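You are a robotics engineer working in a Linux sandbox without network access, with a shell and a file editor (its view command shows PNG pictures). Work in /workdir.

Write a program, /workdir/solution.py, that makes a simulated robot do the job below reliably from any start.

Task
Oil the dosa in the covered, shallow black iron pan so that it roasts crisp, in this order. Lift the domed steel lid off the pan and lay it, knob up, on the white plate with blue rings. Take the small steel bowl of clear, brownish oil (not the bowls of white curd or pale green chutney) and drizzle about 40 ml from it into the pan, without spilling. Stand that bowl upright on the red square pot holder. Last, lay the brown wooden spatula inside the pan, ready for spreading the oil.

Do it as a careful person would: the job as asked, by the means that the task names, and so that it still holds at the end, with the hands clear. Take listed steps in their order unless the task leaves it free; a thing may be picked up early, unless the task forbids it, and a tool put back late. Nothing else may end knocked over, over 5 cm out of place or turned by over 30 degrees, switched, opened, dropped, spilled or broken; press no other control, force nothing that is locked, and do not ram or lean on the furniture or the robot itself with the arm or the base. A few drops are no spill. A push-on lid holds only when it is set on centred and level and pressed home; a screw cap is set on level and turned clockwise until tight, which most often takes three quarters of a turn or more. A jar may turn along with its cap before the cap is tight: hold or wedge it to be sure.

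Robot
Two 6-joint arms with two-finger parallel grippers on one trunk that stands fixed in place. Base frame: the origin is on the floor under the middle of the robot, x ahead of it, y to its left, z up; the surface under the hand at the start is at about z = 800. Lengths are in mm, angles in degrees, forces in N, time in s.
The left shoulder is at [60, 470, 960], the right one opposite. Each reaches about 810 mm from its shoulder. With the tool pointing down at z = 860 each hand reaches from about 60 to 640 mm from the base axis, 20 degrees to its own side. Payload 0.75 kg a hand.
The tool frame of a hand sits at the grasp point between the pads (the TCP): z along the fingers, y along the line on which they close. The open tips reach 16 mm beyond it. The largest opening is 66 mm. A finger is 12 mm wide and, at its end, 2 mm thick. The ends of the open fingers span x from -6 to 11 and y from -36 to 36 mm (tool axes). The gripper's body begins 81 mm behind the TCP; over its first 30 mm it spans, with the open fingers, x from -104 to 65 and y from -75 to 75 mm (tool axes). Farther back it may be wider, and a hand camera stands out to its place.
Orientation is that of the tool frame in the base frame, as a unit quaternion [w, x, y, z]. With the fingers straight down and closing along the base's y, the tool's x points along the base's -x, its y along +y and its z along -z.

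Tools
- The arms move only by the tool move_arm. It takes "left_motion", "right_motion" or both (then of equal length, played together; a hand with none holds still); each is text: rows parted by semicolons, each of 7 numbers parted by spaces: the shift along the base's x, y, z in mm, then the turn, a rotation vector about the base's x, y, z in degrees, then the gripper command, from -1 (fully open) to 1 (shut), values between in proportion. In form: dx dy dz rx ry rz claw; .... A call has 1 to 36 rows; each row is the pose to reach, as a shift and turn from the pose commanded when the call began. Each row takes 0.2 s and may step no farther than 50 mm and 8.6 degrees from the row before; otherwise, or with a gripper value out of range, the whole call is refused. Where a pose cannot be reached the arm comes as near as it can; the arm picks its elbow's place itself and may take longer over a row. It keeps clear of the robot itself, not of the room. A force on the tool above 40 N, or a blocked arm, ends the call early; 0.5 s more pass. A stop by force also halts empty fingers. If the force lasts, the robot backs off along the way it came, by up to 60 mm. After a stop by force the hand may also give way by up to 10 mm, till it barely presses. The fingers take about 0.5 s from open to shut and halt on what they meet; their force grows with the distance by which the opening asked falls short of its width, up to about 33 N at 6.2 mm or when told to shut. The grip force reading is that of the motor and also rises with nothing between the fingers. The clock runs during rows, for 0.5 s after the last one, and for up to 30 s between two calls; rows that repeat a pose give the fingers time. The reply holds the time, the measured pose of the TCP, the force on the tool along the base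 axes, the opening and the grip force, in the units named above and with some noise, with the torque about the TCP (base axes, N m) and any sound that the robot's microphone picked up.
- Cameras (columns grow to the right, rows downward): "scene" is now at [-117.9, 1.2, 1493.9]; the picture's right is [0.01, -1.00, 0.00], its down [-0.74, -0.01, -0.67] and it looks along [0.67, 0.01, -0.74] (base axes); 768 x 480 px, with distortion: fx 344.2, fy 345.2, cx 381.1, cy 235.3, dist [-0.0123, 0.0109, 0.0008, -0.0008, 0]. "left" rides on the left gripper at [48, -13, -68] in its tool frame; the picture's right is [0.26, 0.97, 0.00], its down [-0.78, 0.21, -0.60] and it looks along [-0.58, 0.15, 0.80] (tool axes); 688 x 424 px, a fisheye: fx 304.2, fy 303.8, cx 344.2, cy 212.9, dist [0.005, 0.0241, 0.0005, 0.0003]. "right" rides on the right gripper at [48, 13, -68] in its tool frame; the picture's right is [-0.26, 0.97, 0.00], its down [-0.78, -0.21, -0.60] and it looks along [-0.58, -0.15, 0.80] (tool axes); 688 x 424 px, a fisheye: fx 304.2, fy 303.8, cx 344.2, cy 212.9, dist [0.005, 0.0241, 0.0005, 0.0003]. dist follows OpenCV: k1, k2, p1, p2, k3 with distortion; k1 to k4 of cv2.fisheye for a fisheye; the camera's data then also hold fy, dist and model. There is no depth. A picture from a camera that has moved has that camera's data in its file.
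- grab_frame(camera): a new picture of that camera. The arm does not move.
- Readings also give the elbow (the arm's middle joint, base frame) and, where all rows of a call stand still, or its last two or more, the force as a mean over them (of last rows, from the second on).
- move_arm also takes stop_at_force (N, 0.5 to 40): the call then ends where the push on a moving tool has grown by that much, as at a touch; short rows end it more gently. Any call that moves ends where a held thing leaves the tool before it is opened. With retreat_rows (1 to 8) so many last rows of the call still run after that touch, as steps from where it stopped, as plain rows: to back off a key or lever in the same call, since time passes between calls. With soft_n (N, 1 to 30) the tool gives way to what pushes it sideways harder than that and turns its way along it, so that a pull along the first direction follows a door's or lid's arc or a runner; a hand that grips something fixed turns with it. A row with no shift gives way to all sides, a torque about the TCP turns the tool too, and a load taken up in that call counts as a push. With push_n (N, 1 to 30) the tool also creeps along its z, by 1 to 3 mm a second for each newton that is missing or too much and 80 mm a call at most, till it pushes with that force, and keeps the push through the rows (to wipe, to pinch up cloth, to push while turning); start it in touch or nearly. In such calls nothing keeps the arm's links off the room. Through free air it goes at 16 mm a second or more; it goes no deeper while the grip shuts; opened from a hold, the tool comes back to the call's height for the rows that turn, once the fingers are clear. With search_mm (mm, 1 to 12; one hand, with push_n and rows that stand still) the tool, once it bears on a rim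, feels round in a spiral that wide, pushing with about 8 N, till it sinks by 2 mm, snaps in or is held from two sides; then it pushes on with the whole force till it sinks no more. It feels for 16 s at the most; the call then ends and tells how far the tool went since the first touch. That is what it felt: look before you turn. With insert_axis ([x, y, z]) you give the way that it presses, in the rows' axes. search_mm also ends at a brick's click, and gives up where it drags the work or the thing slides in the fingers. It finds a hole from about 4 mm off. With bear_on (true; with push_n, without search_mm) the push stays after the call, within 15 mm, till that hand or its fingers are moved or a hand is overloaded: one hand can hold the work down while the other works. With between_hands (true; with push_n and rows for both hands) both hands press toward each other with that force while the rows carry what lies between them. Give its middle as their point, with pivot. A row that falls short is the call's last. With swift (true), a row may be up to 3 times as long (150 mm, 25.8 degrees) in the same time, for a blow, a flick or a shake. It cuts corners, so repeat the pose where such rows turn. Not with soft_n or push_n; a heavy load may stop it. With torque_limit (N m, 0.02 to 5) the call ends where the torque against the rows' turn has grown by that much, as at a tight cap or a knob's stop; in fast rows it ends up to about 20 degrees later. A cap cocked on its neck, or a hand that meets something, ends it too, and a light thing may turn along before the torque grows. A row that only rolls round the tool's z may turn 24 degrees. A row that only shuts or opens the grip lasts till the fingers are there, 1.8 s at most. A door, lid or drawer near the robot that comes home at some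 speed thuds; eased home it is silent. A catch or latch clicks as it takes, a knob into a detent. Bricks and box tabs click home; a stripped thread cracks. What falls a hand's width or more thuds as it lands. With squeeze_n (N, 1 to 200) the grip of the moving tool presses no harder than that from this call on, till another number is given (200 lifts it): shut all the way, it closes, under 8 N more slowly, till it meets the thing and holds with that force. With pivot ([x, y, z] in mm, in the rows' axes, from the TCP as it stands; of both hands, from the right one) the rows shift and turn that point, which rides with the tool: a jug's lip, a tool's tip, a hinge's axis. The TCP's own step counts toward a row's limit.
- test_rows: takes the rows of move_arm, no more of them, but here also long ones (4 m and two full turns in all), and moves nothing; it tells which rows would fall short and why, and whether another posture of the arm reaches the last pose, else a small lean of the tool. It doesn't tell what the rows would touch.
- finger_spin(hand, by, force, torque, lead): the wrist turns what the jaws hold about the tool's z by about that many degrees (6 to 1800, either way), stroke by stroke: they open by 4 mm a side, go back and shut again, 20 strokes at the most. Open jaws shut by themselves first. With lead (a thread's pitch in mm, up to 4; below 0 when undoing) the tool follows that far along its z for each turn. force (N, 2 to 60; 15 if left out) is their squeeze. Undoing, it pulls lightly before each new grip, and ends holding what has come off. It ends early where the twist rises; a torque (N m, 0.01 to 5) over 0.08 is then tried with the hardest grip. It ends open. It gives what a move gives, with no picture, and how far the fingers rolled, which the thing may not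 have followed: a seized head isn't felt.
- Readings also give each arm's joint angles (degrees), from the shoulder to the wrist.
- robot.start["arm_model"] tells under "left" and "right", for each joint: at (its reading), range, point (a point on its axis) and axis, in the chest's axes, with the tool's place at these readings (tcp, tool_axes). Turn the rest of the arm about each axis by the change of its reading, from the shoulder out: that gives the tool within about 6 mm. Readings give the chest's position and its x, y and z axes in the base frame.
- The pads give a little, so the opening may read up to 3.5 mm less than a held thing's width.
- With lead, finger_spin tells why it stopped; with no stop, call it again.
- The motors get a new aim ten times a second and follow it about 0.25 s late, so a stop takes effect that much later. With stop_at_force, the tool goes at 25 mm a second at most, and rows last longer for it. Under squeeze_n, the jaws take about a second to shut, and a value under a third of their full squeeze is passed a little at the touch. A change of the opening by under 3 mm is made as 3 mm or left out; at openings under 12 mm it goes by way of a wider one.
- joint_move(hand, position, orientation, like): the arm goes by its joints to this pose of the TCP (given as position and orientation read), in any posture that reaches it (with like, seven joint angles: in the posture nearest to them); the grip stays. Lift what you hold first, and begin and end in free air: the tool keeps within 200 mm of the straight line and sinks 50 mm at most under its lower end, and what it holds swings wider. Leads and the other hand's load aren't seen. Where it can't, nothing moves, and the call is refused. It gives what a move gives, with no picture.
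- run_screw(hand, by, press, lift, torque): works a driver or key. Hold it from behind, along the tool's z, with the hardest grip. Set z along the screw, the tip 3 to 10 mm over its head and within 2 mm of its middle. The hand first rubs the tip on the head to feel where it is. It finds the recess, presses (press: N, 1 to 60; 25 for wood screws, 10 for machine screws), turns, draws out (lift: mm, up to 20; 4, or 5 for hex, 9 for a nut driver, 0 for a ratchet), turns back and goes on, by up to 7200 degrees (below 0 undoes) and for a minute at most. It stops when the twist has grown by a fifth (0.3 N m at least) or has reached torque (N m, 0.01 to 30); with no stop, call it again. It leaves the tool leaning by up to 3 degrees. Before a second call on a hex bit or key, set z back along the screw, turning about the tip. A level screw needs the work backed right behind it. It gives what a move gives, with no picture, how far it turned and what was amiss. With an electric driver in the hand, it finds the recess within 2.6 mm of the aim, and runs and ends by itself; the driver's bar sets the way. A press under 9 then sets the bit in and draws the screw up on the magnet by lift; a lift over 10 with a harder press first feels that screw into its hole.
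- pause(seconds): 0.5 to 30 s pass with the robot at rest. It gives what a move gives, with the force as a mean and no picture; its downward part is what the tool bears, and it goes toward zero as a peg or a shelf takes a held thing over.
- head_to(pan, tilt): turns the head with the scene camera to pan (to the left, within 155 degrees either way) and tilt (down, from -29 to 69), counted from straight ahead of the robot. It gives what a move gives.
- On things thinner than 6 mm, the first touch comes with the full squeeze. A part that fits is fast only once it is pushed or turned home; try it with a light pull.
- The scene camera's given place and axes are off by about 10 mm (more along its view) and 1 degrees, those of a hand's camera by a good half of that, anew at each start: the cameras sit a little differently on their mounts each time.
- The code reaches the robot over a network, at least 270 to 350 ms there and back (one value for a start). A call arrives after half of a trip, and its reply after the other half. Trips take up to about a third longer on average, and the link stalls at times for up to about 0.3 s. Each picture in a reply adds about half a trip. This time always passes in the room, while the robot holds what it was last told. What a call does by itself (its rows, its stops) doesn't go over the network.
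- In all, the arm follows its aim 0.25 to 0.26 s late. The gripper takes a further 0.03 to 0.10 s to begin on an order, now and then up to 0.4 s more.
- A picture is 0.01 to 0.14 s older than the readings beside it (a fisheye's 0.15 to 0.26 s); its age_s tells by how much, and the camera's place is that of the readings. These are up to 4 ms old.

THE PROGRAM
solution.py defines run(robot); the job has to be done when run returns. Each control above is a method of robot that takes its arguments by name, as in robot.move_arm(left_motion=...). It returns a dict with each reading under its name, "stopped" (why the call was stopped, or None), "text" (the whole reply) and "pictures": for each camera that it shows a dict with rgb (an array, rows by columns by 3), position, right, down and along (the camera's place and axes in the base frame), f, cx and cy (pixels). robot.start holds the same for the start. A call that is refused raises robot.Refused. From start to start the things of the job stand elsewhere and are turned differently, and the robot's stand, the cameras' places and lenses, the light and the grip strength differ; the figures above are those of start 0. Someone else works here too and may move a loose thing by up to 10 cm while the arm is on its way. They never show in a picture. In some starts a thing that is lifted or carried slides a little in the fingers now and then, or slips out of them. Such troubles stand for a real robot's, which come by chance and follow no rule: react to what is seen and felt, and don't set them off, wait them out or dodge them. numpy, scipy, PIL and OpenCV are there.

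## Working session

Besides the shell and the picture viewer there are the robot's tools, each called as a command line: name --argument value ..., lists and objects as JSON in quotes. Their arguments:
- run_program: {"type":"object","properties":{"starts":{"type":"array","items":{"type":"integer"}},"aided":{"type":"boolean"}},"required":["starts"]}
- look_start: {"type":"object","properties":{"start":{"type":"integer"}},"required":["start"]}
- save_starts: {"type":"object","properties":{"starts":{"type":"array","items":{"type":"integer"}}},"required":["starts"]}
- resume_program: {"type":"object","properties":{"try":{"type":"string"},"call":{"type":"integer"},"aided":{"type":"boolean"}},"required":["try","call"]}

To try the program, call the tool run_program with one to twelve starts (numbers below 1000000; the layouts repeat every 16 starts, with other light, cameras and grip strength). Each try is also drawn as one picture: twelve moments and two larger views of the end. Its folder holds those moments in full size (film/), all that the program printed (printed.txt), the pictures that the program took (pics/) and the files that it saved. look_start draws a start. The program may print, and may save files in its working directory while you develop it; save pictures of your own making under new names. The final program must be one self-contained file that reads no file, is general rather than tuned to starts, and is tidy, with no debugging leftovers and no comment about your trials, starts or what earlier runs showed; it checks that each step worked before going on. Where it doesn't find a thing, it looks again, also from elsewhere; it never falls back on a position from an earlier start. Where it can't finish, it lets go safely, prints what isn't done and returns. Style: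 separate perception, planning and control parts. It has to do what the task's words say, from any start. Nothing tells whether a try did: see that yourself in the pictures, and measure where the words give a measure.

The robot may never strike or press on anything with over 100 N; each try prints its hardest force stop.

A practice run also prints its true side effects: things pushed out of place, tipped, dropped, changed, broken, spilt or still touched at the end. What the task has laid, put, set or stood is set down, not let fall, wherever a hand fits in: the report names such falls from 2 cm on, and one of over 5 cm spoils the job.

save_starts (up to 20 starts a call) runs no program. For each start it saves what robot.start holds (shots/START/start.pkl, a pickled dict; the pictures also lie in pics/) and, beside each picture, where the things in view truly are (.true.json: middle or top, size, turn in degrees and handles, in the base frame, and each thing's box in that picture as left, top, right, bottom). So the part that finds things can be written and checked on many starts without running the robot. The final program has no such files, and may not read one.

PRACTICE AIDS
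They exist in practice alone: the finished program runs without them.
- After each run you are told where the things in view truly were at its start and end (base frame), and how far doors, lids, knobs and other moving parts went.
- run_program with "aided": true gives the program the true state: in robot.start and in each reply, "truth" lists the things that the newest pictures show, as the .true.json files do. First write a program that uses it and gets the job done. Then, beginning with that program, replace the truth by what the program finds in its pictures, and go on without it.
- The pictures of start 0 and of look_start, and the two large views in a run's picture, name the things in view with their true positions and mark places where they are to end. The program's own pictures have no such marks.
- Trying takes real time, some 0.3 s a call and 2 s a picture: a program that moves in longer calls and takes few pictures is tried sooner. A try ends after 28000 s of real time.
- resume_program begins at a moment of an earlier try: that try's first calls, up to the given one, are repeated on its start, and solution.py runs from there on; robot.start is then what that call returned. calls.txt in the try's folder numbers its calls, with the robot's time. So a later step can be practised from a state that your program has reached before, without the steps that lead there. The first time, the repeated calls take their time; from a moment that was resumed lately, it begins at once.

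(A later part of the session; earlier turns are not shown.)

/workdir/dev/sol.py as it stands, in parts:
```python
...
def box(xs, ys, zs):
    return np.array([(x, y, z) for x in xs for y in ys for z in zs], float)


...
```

View /tmp/m.png

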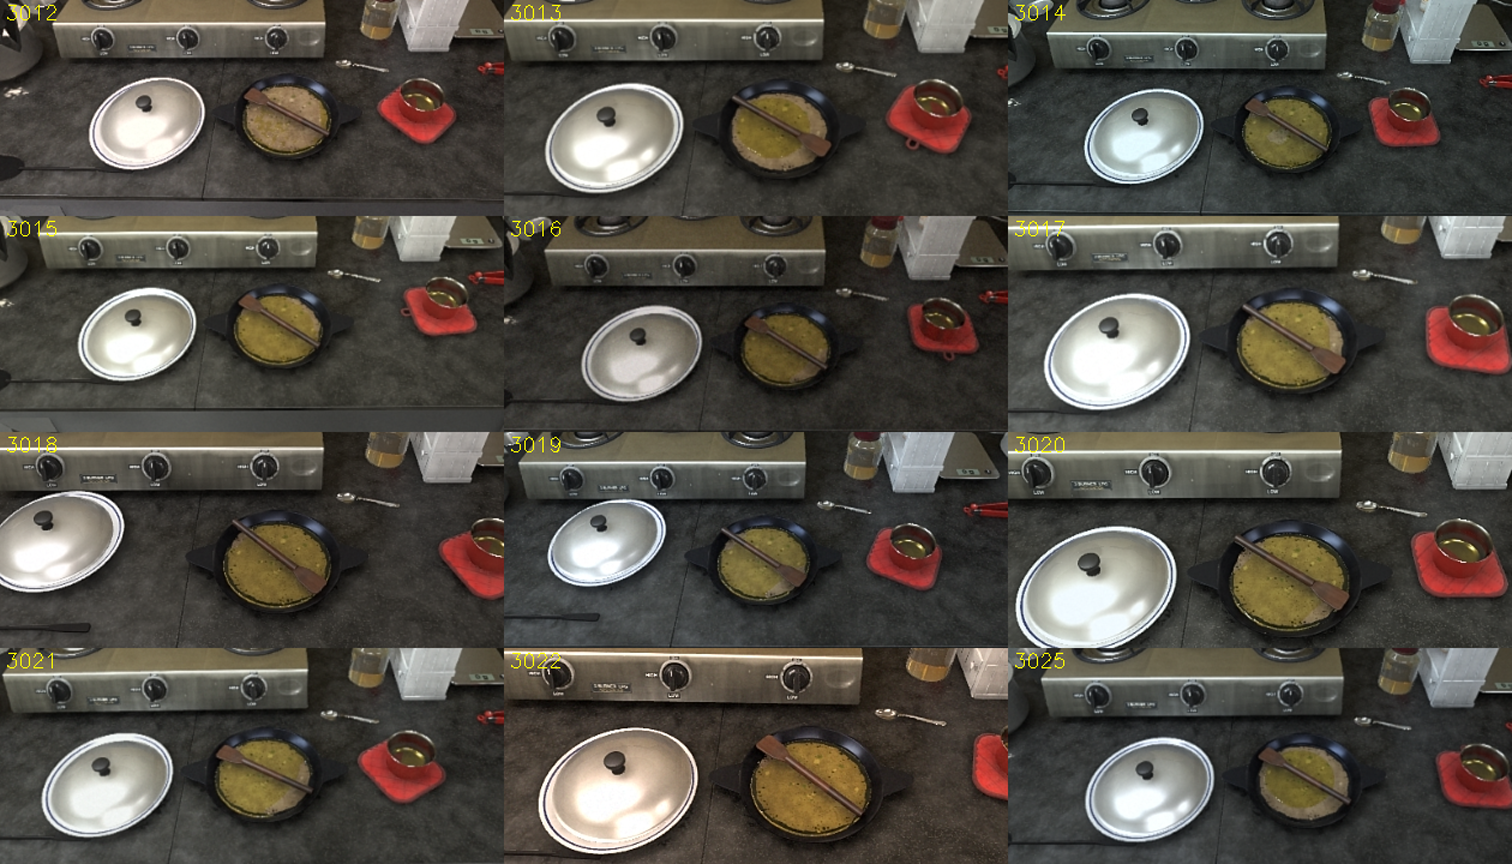

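View /workdir/runs/046_start3020/film.png

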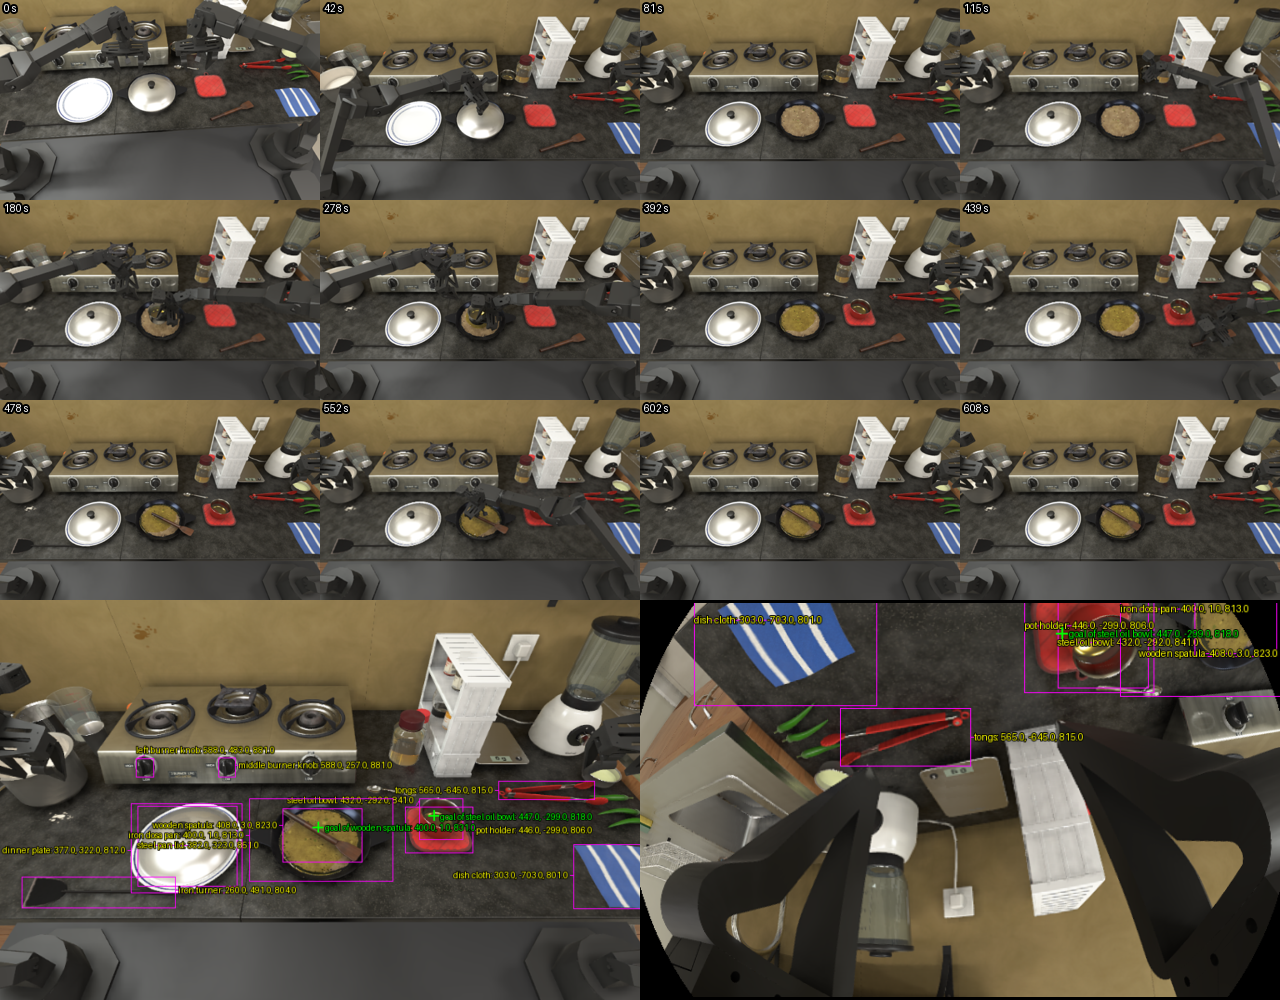

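```bash
cd /workdir && cat dev/t91.py | head -30; python3 - <<'EOF'
import glob,cv2,numpy as np
tiles=[]
def add(f,box,label):
    im=cv2.resize(cv2.imread(f)[box[1]:box[3],box[0]:box[2]],(420,300),interpolation=cv2.INTER_CUBIC)
    cv2.putText(im,label,(4,16),cv2.FONT_HERSHEY_SIMPLEX,0.55,(0,255,255),1); tiles.append(im)
for n in ('253','258','286'): add(f'/workdir/runs/046_start3020/pics/{n}_scene.png',(310,200,520,350),'3020 '+n)
d='/workdir/runs/046_start3012/pics/'
sc=sorted(glob.glob(d+'*_scene.png')); le=sorted(glob.glob(d+'*_left.png'))
print([f[-13:] for f in sc],[f[-12:] for f in le])
for f in (sc[8],sc[-7],sc[-1]): add(f,(320,215,460,315),'3012 '+f[-13:-10])
for f in (le[4],le[-4],le[-1]): add(f,(160,0,580,300),'3012 '+f[-12:-9])
cv2.imwrite('/tmp/m.png',np.vstack([np.hstack(tiles[i:i+3]) for i in range(0,9,3)]))
EOF
```

```text
import sys, json, glob, numpy as np, cv2
from io_ import zoom, dots, grid
from sol import *
from multiprocessing import Pool
np.set_printoptions(precision=1,suppress=True,linewidth=200)
def pic(f):
    j=json.load(open(f[:-4]+'.json')); j['rgb']=cv2.imread(f)[...,::-1]; return View(j)
def one(d):
    fs=sorted(glob.glob(d+'/pics/*_left.png')); mount,_=measure_mount(pic(fs[1]),'left',66); out=[]; ims=[]
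    for f in fs[4:]:
        v=pic(f); read=v.pose.then(STATED_MOUNT['left'].inverse()); v.pose=read.then(mount); v.hidden=finger_mask(v,mount,66)
        if v.pose.p[2]<1000: continue
        hd=heading_of(np.cross(read.R[:,1],UP))+167
        b=find_held_bowl(v,Found(v.pose.p-160*toward(hd+15)-145*UP,UP,0.0)); o=find_oil(v,b)
        out.append('%s:%.1f(%.2f,t%.0f)'%(f.split('/')[-1][:3],o.depth,b.support,angle_between(o.up,b.axis)))
    return d[-4:]+' '+' '.join(out)
if __name__=='__main__':
    with Pool(2) as p:
        for o in p.imap(one,sorted(glob.glob('runs/'+sys.argv[1]+'*'))): print(o)
['000_scene.png', '013_scene.png', '014_scene.png', '015_scene.png', '021_scene.png', '038_scene.png', '052_scene.png', '053_scene.png', '054_scene.png', '055_scene.png', '098_scene.png', '109_scene.png', '127_scene.png', '146_scene.png', '165_scene.png', '169_scene.png', '182_scene.png', '183_scene.png', '184_scene.png', '223_scene.png', '226_scene.png', '232_scene.png', '233_scene.png', '234_scene.png', '235_scene.png'] ['000_left.png', '004_left.png', '018_left.png', '020_left.png', '102_left.png', '108_left.png', '111_left.png', '120_left.png', '126_left.png', '129_left.png', '137_left.png', '143_left.png']
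```

View /tmp/m.png

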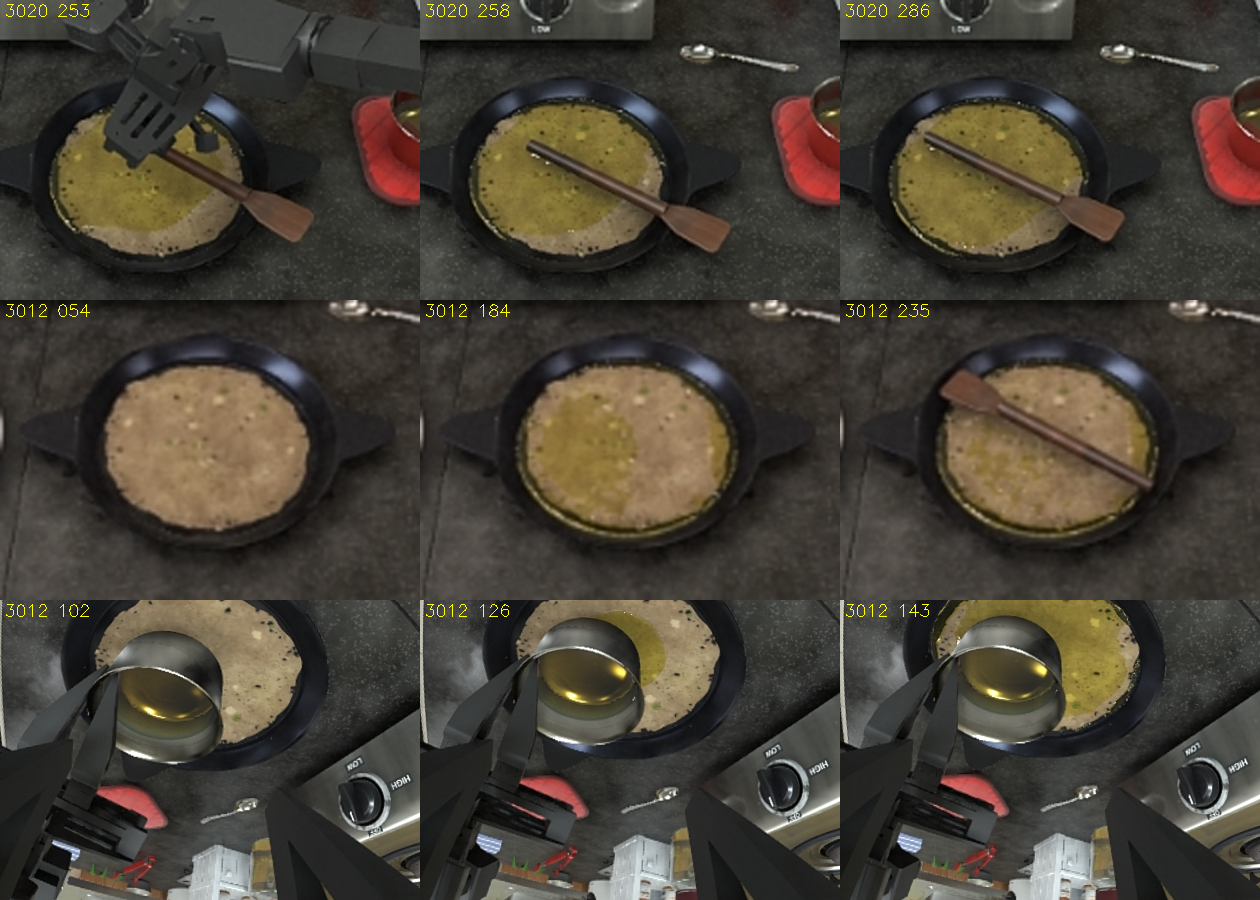

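run_program --starts '[3023,3024,3026,3027,3037]'

```text
start 3023: the program ran to its end; ended at 466 s after 220 calls; force stops 0; side effects: none; picture: runs/047_start3023/film.png
truly, at the start (base frame, mm): steel pan lid middle [400.0, 50.0, 852.0], turned -90.0 degrees; dinner plate middle [380.0, 370.0, 812.0], turned -90.0 degrees; steel oil bowl middle [688.0, -116.0, 831.0], turned -90.0 degrees; iron dosa pan middle [400.0, 50.0, 813.0], turned -90.0 degrees; pot holder middle [392.0, -246.0, 806.0], turned 156.0 degrees; wooden spatula middle [226.0, -210.0, 807.0], turned 96.0 degrees; right burner knob middle [588.0, 76.0, 881.0], turned to 0.0 degrees (shut 0.0, open 170.0); middle burner knob middle [588.0, 307.0, 881.0], turned to 0.0 degrees (shut 0.0, open 170.0); oil spoon middle [565.0, -150.0, 807.0], turned 82.0 degrees
truly, at the end (base frame, mm): steel pan lid middle [387.0, 375.0, 851.0], turned -89.0 degrees; dinner plate middle [380.0, 370.0, 812.0], turned -90.0 degrees; steel oil bowl middle [391.0, -226.0, 841.0], turned -68.0 degrees; iron dosa pan middle [400.0, 50.0, 813.0], turned -90.0 degrees; pot holder middle [393.0, -246.0, 806.0], turned 156.0 degrees; wooden spatula middle [398.0, 49.0, 822.0], turned 52.0 degrees; iron turner middle [260.0, 541.0, 804.0], turned -90.0 degrees; left burner knob middle [588.0, 533.0, 881.0], turned to 0.0 degrees (shut 0.0, open 170.0); dish cloth middle [303.0, -653.0, 801.0], its own corners [[224.0, -568.0, 801.0], [219.0, -727.0, 801.0], [378.0, -734.0, 801.0], [383.0, -575.0, 801.0]], 100% lying open; middle burner knob middle [588.0, 307.0, 881.0], turned to 0.0 degrees (shut 0.0, open 170.0); tongs middle [565.0, -595.0, 815.0], turned -90.0 degrees
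truly, parts that move: right burner knob turns from 0 (shut) to 170 (open) degrees: 0 at the start, 0 to 0 on the way, 0 at the end; middle burner knob turns from 0 (shut) to 170 (open) degrees: 0 at the start, 0 to 0 on the way, 0 at the end; left burner knob turns from 0 (shut) to 170 (open) degrees: 0 at the start, 0 to 0 on the way, 0 at the end; top right drawers drawer slides from 0 (shut) to 475 (open) mm: 0 at the start, 0 to 0 on the way, 0 at the end; right pot cupboard door turns from 0 (shut) to 108 (open) degrees: 0 at the start, 0 to 0 on the way, 0 at the end
Done, with about 41 ml of oil in the pan.

start 3024: the program ran to its end; ended at 526 s after 261 calls; force stops 4, the hardest at 40 N; side effects: none; picture: runs/047_start3024/film.png
truly, at the start (base frame, mm): steel pan lid middle [450.0, 50.0, 852.0], turned -90.0 degrees; dinner plate middle [430.0, 370.0, 812.0], turned -90.0 degrees; steel oil bowl middle [738.0, -116.0, 831.0], turned -90.0 degrees; iron dosa pan middle [450.0, 50.0, 813.0], turned -90.0 degrees; pot holder middle [478.0, -285.0, 806.0], turned 89.0 degrees; wooden spatula middle [303.0, -297.0, 807.0], turned -121.0 degrees; right burner knob middle [638.0, 76.0, 881.0], turned to 0.0 degrees (shut 0.0, open 170.0); middle burner knob middle [638.0, 307.0, 881.0], turned to 0.0 degrees (shut 0.0, open 170.0); oil spoon middle [615.0, -150.0, 807.0], turned 82.0 degrees
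truly, at the end (base frame, mm): steel pan lid middle [434.0, 372.0, 851.0], turned -90.0 degrees; dinner plate middle [430.0, 370.0, 812.0], turned -90.0 degrees; steel oil bowl middle [493.0, -291.0, 841.0], turned -79.0 degrees; iron dosa pan middle [450.0, 50.0, 813.0], turned -90.0 degrees; pot holder middle [480.0, -285.0, 806.0], turned 89.0 degrees; wooden spatula middle [456.0, 52.0, 823.0], turned -126.0 degrees; iron turner middle [310.0, 541.0, 804.0], turned -90.0 degrees; dish cloth middle [353.0, -653.0, 801.0], its own corners [[274.0, -568.0, 801.0], [269.0, -727.0, 801.0], [428.0, -734.0, 801.0], [433.0, -575.0, 801.0]], 100% lying open; left burner knob middle [638.0, 533.0, 881.0], turned to 0.0 degrees (shut 0.0, open 170.0); middle burner knob middle [638.0, 307.0, 881.0], turned to 0.0 degrees (shut 0.0, open 170.0)
truly, parts that move: right burner knob turns from 0 (shut) to 170 (open) degrees: 0 at the start, 0 to 0 on the way, 0 at the end; middle burner knob turns from 0 (shut) to 170 (open) degrees: 0 at the start, 0 to 0 on the way, 0 at the end; left burner knob turns from 0 (shut) to 170 (open) degrees: 0 at the start, 0 to 0 on the way, 0 at the end; left pot cupboard door turns from 0 (shut) to 108 (open) degrees: 0 at the start, 0 to 0 on the way, 0 at the end; top right drawers drawer slides from 0 (shut) to 475 (open) mm: 0 at the start, 0 to 0 on the way, 0 at the end; right pot cupboard door turns from 0 (shut) to 108 (open) degrees: 0 at the start, 0 to 0 on the way, 0 at the end; second right drawers drawer slides from 0 (shut) to 475 (open) mm: 0 at the start, 0 to 0 on the way, 0 at the end
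Done, with about 40 ml of oil in the pan.

start 3026: the program ran to its end; ended at 559 s after 259 calls; force stops 4, the hardest at 40 N; side effects: none; picture: runs/047_start3026/film.png
truly, at the start (base frame, mm): steel pan lid middle [450.0, 0.0, 852.0], turned -90.0 degrees; dinner plate middle [495.0, 400.0, 812.0], turned -93.0 degrees; steel oil bowl middle [738.0, -166.0, 831.0], turned -90.0 degrees; iron dosa pan middle [450.0, 0.0, 813.0], turned -90.0 degrees; pot holder middle [471.0, -303.0, 806.0], turned 54.0 degrees; wooden spatula middle [298.0, -419.0, 807.0], turned -72.0 degrees; right burner knob middle [638.0, 26.0, 881.0], turned to 0.0 degrees (shut 0.0, open 170.0); middle burner knob middle [638.0, 257.0, 881.0], turned to 0.0 degrees (shut 0.0, open 170.0); oil spoon middle [615.0, -200.0, 807.0], turned 82.0 degrees
truly, at the end (base frame, mm): steel pan lid middle [494.0, 399.0, 851.0], turned -90.0 degrees; dinner plate middle [495.0, 400.0, 812.0], turned -93.0 degrees; steel oil bowl middle [483.0, -312.0, 841.0], turned -89.0 degrees; iron dosa pan middle [450.0, 0.0, 813.0], turned -90.0 degrees; pot holder middle [473.0, -302.0, 806.0], turned 54.0 degrees; wooden spatula middle [452.0, 1.0, 823.0], turned -131.0 degrees; iron turner middle [310.0, 491.0, 804.0], turned -90.0 degrees; left burner knob middle [638.0, 483.0, 881.0], turned to 0.0 degrees (shut 0.0, open 170.0); dish cloth middle [353.0, -703.0, 801.0], its own corners [[274.0, -618.0, 801.0], [269.0, -777.0, 801.0], [428.0, -784.0, 801.0], [433.0, -625.0, 801.0]], 100% lying open
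truly, parts that move: right burner knob turns from 0 (shut) to 170 (open) degrees: 0 at the start, 0 to 0 on the way, 0 at the end; middle burner knob turns from 0 (shut) to 170 (open) degrees: 0 at the start, 0 to 0 on the way, 0 at the end; left burner knob turns from 0 (shut) to 170 (open) degrees: 0 at the start, 0 to 0 on the way, 0 at the end; left pot cupboard door turns from 0 (shut) to 108 (open) degrees: 0 at the start, 0 to 0 on the way, 0 at the end; spice rack drawer slides from 0 (shut) to 70 (open) mm: 0 at the start, 0 to 0 on the way, 0 at the end; top right drawers drawer slides from 0 (shut) to 475 (open) mm: 0 at the start, 0 to 0 on the way, 0 at the end; second right drawers drawer slides from 0 (shut) to 475 (open) mm: 0 at the start, 0 to 0 on the way, 0 at the end; right pot cupboard door turns from 0 (shut) to 108 (open) degrees: 0 at the start, 0 to 0 on the way, 0 at the end
Done, with about 38 ml of oil in the pan.

start 3027: the program ran to its end; ended at 430 s after 199 calls; force stops 0; side effects: none; picture: runs/047_start3027/film.png
truly, at the start (base frame, mm): steel pan lid middle [400.0, 0.0, 852.0], turned -90.0 degrees; dinner plate middle [380.0, 320.0, 812.0], turned -90.0 degrees; steel oil bowl middle [688.0, -166.0, 831.0], turned -90.0 degrees; iron dosa pan middle [400.0, 0.0, 813.0], turned -90.0 degrees; pot holder middle [429.0, -301.0, 806.0], turned -88.0 degrees; wooden spatula middle [266.0, -354.0, 807.0], turned -74.0 degrees; oil spoon middle [565.0, -200.0, 807.0], turned 82.0 degrees; right burner knob middle [588.0, 26.0, 881.0], turned to 0.0 degrees (shut 0.0, open 170.0); lid middle [722.0, -263.0, 940.0], turned -72.0 degrees; lid middle [685.0, -395.0, 957.0], turned 180.0 degrees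; cinnamon jar middle [685.0, -395.0, 923.0], turned 180.0 degrees; middle burner knob middle [588.0, 257.0, 881.0], turned to 0.0 degrees (shut 0.0, open 170.0); oil jar middle [722.0, -263.0, 874.0], turned -72.0 degrees
truly, at the end (base frame, mm): steel pan lid middle [375.0, 317.0, 851.0], turned -91.0 degrees; dinner plate middle [380.0, 320.0, 812.0], turned -90.0 degrees; steel oil bowl middle [419.0, -299.0, 841.0], turned -73.0 degrees; iron dosa pan middle [400.0, 0.0, 813.0], turned -90.0 degrees; pot holder middle [430.0, -301.0, 806.0], turned -88.0 degrees; wooden spatula middle [405.0, 2.0, 822.0], turned -128.0 degrees; iron turner middle [260.0, 491.0, 804.0], turned -90.0 degrees; left burner knob middle [588.0, 483.0, 881.0], turned to 0.0 degrees (shut 0.0, open 170.0); lid middle [690.0, -395.0, 1079.0], turned 180.0 degrees; paprika jar middle [690.0, -395.0, 1045.0], turned 180.0 degrees; dish cloth middle [303.0, -703.0, 801.0], its own corners [[224.0, -618.0, 801.0], [219.0, -777.0, 801.0], [378.0, -784.0, 801.0], [383.0, -625.0, 801.0]], 100% lying open; lid middle [685.0, -395.0, 957.0], turned 180.0 degrees; middle burner knob middle [588.0, 257.0, 881.0], turned to 0.0 degrees (shut 0.0, open 170.0); cinnamon jar middle [685.0, -395.0, 923.0], turned 180.0 degrees
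truly, parts that move: right burner knob turns from 0 (shut) to 170 (open) degrees: 0 at the start, 0 to 0 on the way, 0 at the end; middle burner knob turns from 0 (shut) to 170 (open) degrees: 0 at the start, 0 to 0 on the way, 0 at the end; left burner knob turns from 0 (shut) to 170 (open) degrees: 0 at the start, 0 to 0 on the way, 0 at the end; top right drawers drawer slides from 0 (shut) to 475 (open) mm: 0 at the start, 0 to 0 on the way, 0 at the end; second right drawers drawer slides from 0 (shut) to 475 (open) mm: 0 at the start, 0 to 0 on the way, 0 at the end
Done, with about 39 ml of oil in the pan.

start 3037: the program ran to its end; ended at 515 s after 232 calls; force stops 0; side effects: none; picture: runs/047_start3037/film.png
truly, at the start (base frame, mm): steel pan lid middle [400.0, 50.0, 852.0], turned -90.0 degrees; dinner plate middle [380.0, 370.0, 812.0], turned -90.0 degrees; steel oil bowl middle [688.0, -116.0, 831.0], turned -90.0 degrees; iron dosa pan middle [400.0, 50.0, 813.0], turned -90.0 degrees; pot holder middle [419.0, -252.0, 806.0], turned -150.0 degrees; wooden spatula middle [236.0, -394.0, 807.0], turned 75.0 degrees; oil spoon middle [565.0, -150.0, 807.0], turned 82.0 degrees; right burner knob middle [588.0, 76.0, 881.0], turned to 0.0 degrees (shut 0.0, open 170.0); cinnamon jar middle [685.0, -345.0, 923.0], turned 180.0 degrees; lid middle [722.0, -213.0, 940.0], turned -72.0 degrees; oil jar middle [722.0, -213.0, 874.0], turned -72.0 degrees; middle burner knob middle [588.0, 307.0, 881.0], turned to 0.0 degrees (shut 0.0, open 170.0); lid middle [765.0, -345.0, 957.0], turned 180.0 degrees; black pepper jar middle [780.0, -345.0, 1045.0], turned 180.0 degrees
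truly, at the end (base frame, mm): steel pan lid middle [380.0, 369.0, 851.0], turned -90.0 degrees; dinner plate middle [380.0, 370.0, 812.0], turned -90.0 degrees; steel oil bowl middle [415.0, -237.0, 841.0], turned -67.0 degrees; iron dosa pan middle [400.0, 50.0, 813.0], turned -90.0 degrees; pot holder middle [421.0, -251.0, 806.0], turned -149.0 degrees; wooden spatula middle [402.0, 53.0, 823.0], turned 59.0 degrees; iron turner middle [260.0, 541.0, 804.0], turned -90.0 degrees; left burner knob middle [588.0, 533.0, 881.0], turned to 0.0 degrees (shut 0.0, open 170.0); dish cloth middle [303.0, -653.0, 801.0], its own corners [[224.0, -568.0, 801.0], [219.0, -727.0, 801.0], [378.0, -734.0, 801.0], [383.0, -575.0, 801.0]], 100% lying open; lid middle [690.0, -345.0, 1079.0], turned 180.0 degrees; middle burner knob middle [588.0, 307.0, 881.0], turned to 0.0 degrees (shut 0.0, open 170.0); paprika jar middle [690.0, -345.0, 1045.0], turned 180.0 degrees; lid middle [685.0, -345.0, 957.0], turned 180.0 degrees; tongs middle [565.0, -595.0, 815.0], turned -90.0 degrees
truly, parts that move: right burner knob turns from 0 (shut) to 170 (open) degrees: 0 at the start, 0 to 0 on the way, 0 at the end; middle burner knob turns from 0 (shut) to 170 (open) degrees: 0 at the start, 0 to 0 on the way, 0 at the end; left burner knob turns from 0 (shut) to 170 (open) degrees: 0 at the start, 0 to 0 on the way, 0 at the end; top right drawers drawer slides from 0 (shut) to 475 (open) mm: 0 at the start, 0 to 0 on the way, 0 at the end; second right drawers drawer slides from 0 (shut) to 475 (open) mm: 0 at the start, 0 to 0 on the way, 0 at the end
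Done, with about 39 ml of oil in the pan.
```

```bash
cd /workdir && md5sum solution.py dev/final_c.py && wc -l solution.py && for s in 3023 3024 3026 3027 3037; do d=$(ls -d runs/047_start$s 2>/dev/null); echo $d; ls $d | head -20; ls $d/pics/*_scene.png | tail -1; done
```

```text
c0430970010ef0c3199f4694b8da0545  solution.py
c0430970010ef0c3199f4694b8da0545  dev/final_c.py
1800 solution.py
runs/047_start3023
calls.txt
film
film.png
pics
printed.txt
solution.py
runs/047_start3023/pics/252_scene.png
runs/047_start3024
calls.txt
film
film.png
pics
printed.txt
solution.py
runs/047_start3024/pics/298_scene.png
runs/047_start3026
calls.txt
film
film.png
pics
printed.txt
solution.py
runs/047_start3026/pics/297_scene.png
runs/047_start3027
calls.txt
film
film.png
pics
printed.txt
solution.py
runs/047_start3027/pics/230_scene.png
runs/047_start3037
calls.txt
film
film.png
pics
printed.txt
solution.py
runs/047_start3037/pics/269_scene.png
```

```bash
cd /workdir && python3 -c "
from PIL import Image, ImageDraw
import glob
ims=[]
for s in (3023,3024,3026,3027,3037):
    p=sorted(glob.glob(f'runs/047_start{s}/pics/*_scene.png'))[-1]
    im=Image.open(p).convert('RGB')
    ImageDraw.Draw(im).text((5,5),str(s),fill=(255,0,0))
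    ims.append(im)
W,H=ims[0].size
out=Image.new('RGB',(W*2,H*3))
for i,im in enumerate(ims): out.paste(im,((i%2)*W,(i//2)*H))
out.save('dev/end047.png')
"; for s in 3023 3024 3026 3027 3037; do echo == $s; cat runs/047_start$s/printed.txt | tail -8; cmp runs/047_start$s/solution.py solution.py; done
```

```text
== 3023
Done, with about 41 ml of oil in the pan.
== 3024
Done, with about 40 ml of oil in the pan.
== 3026
Done, with about 38 ml of oil in the pan.
== 3027
Done, with about 39 ml of oil in the pan.
== 3037
Done, with about 39 ml of oil in the pan.
```

View /workdir/dev/end047.png

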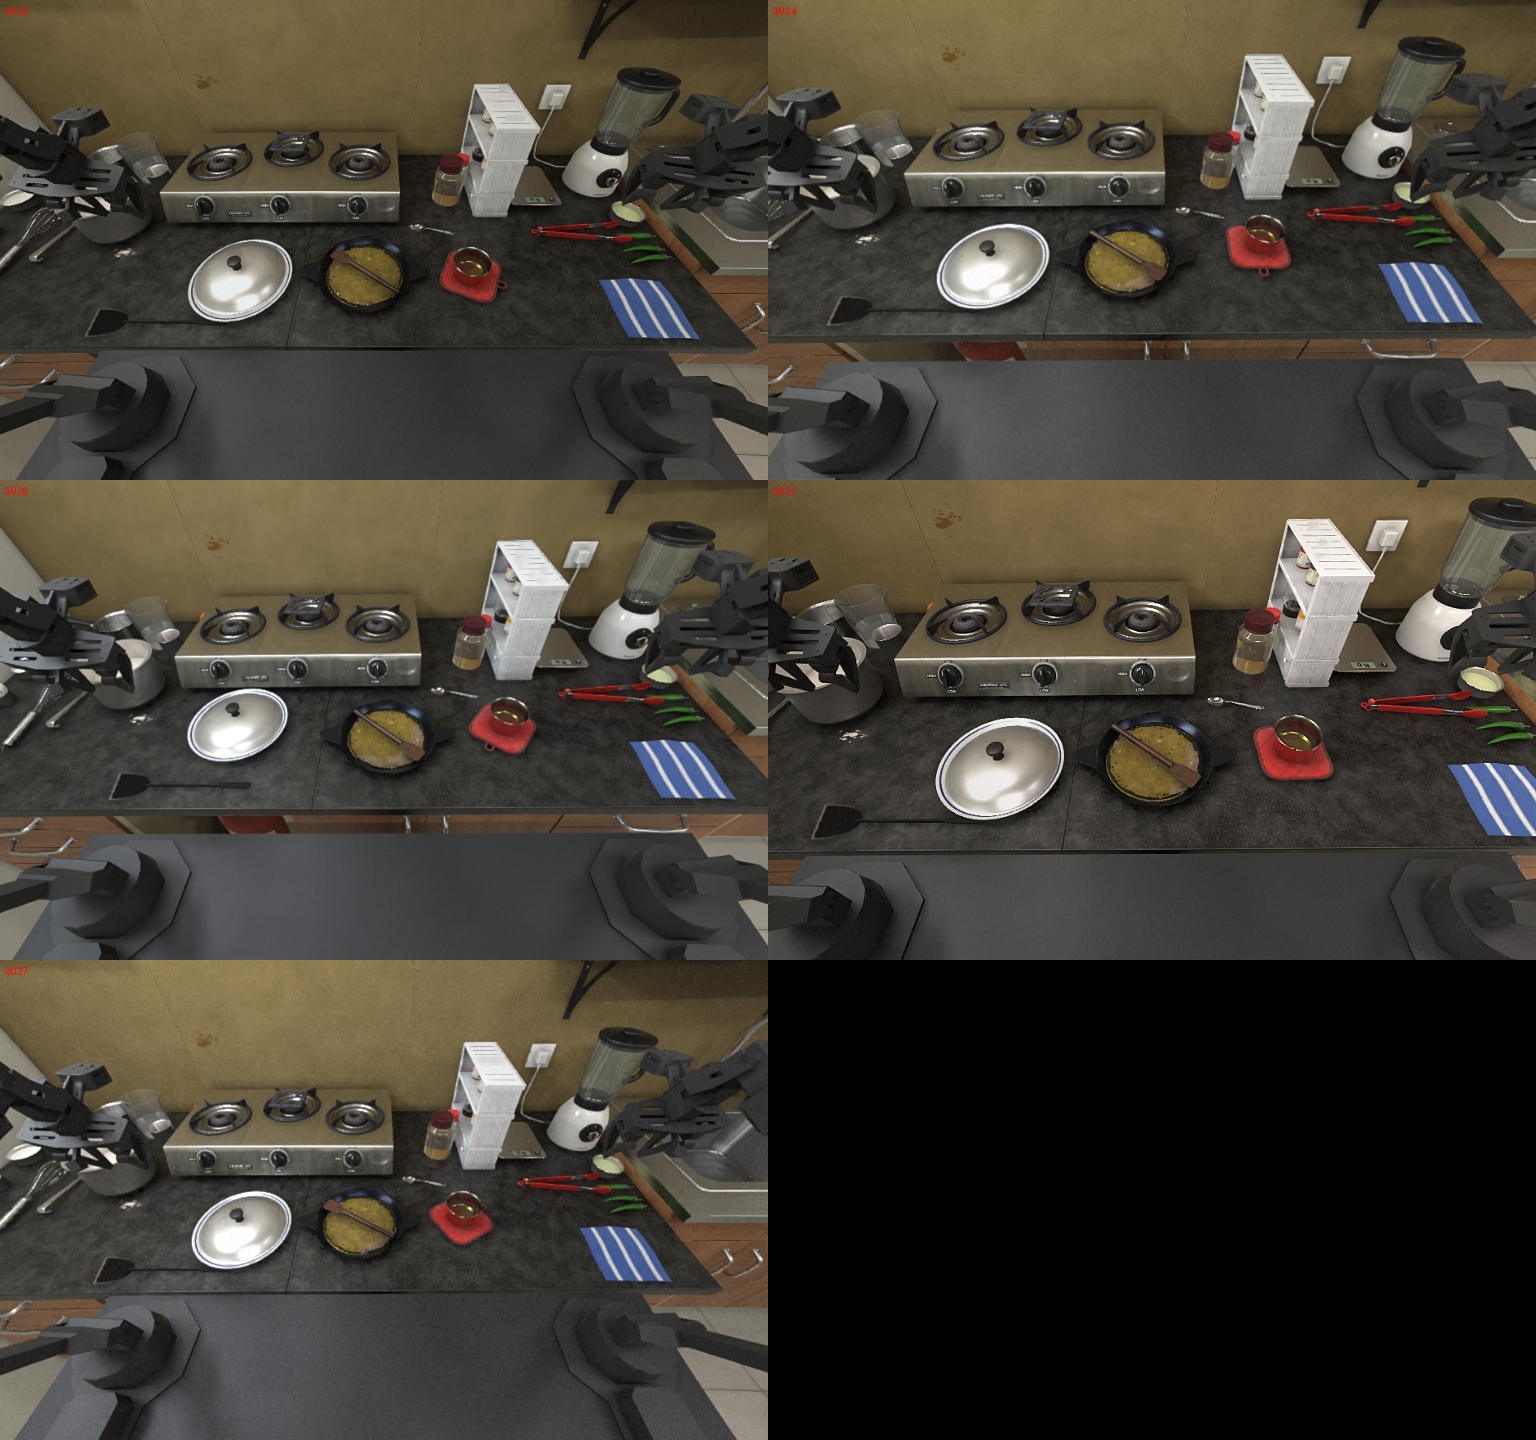

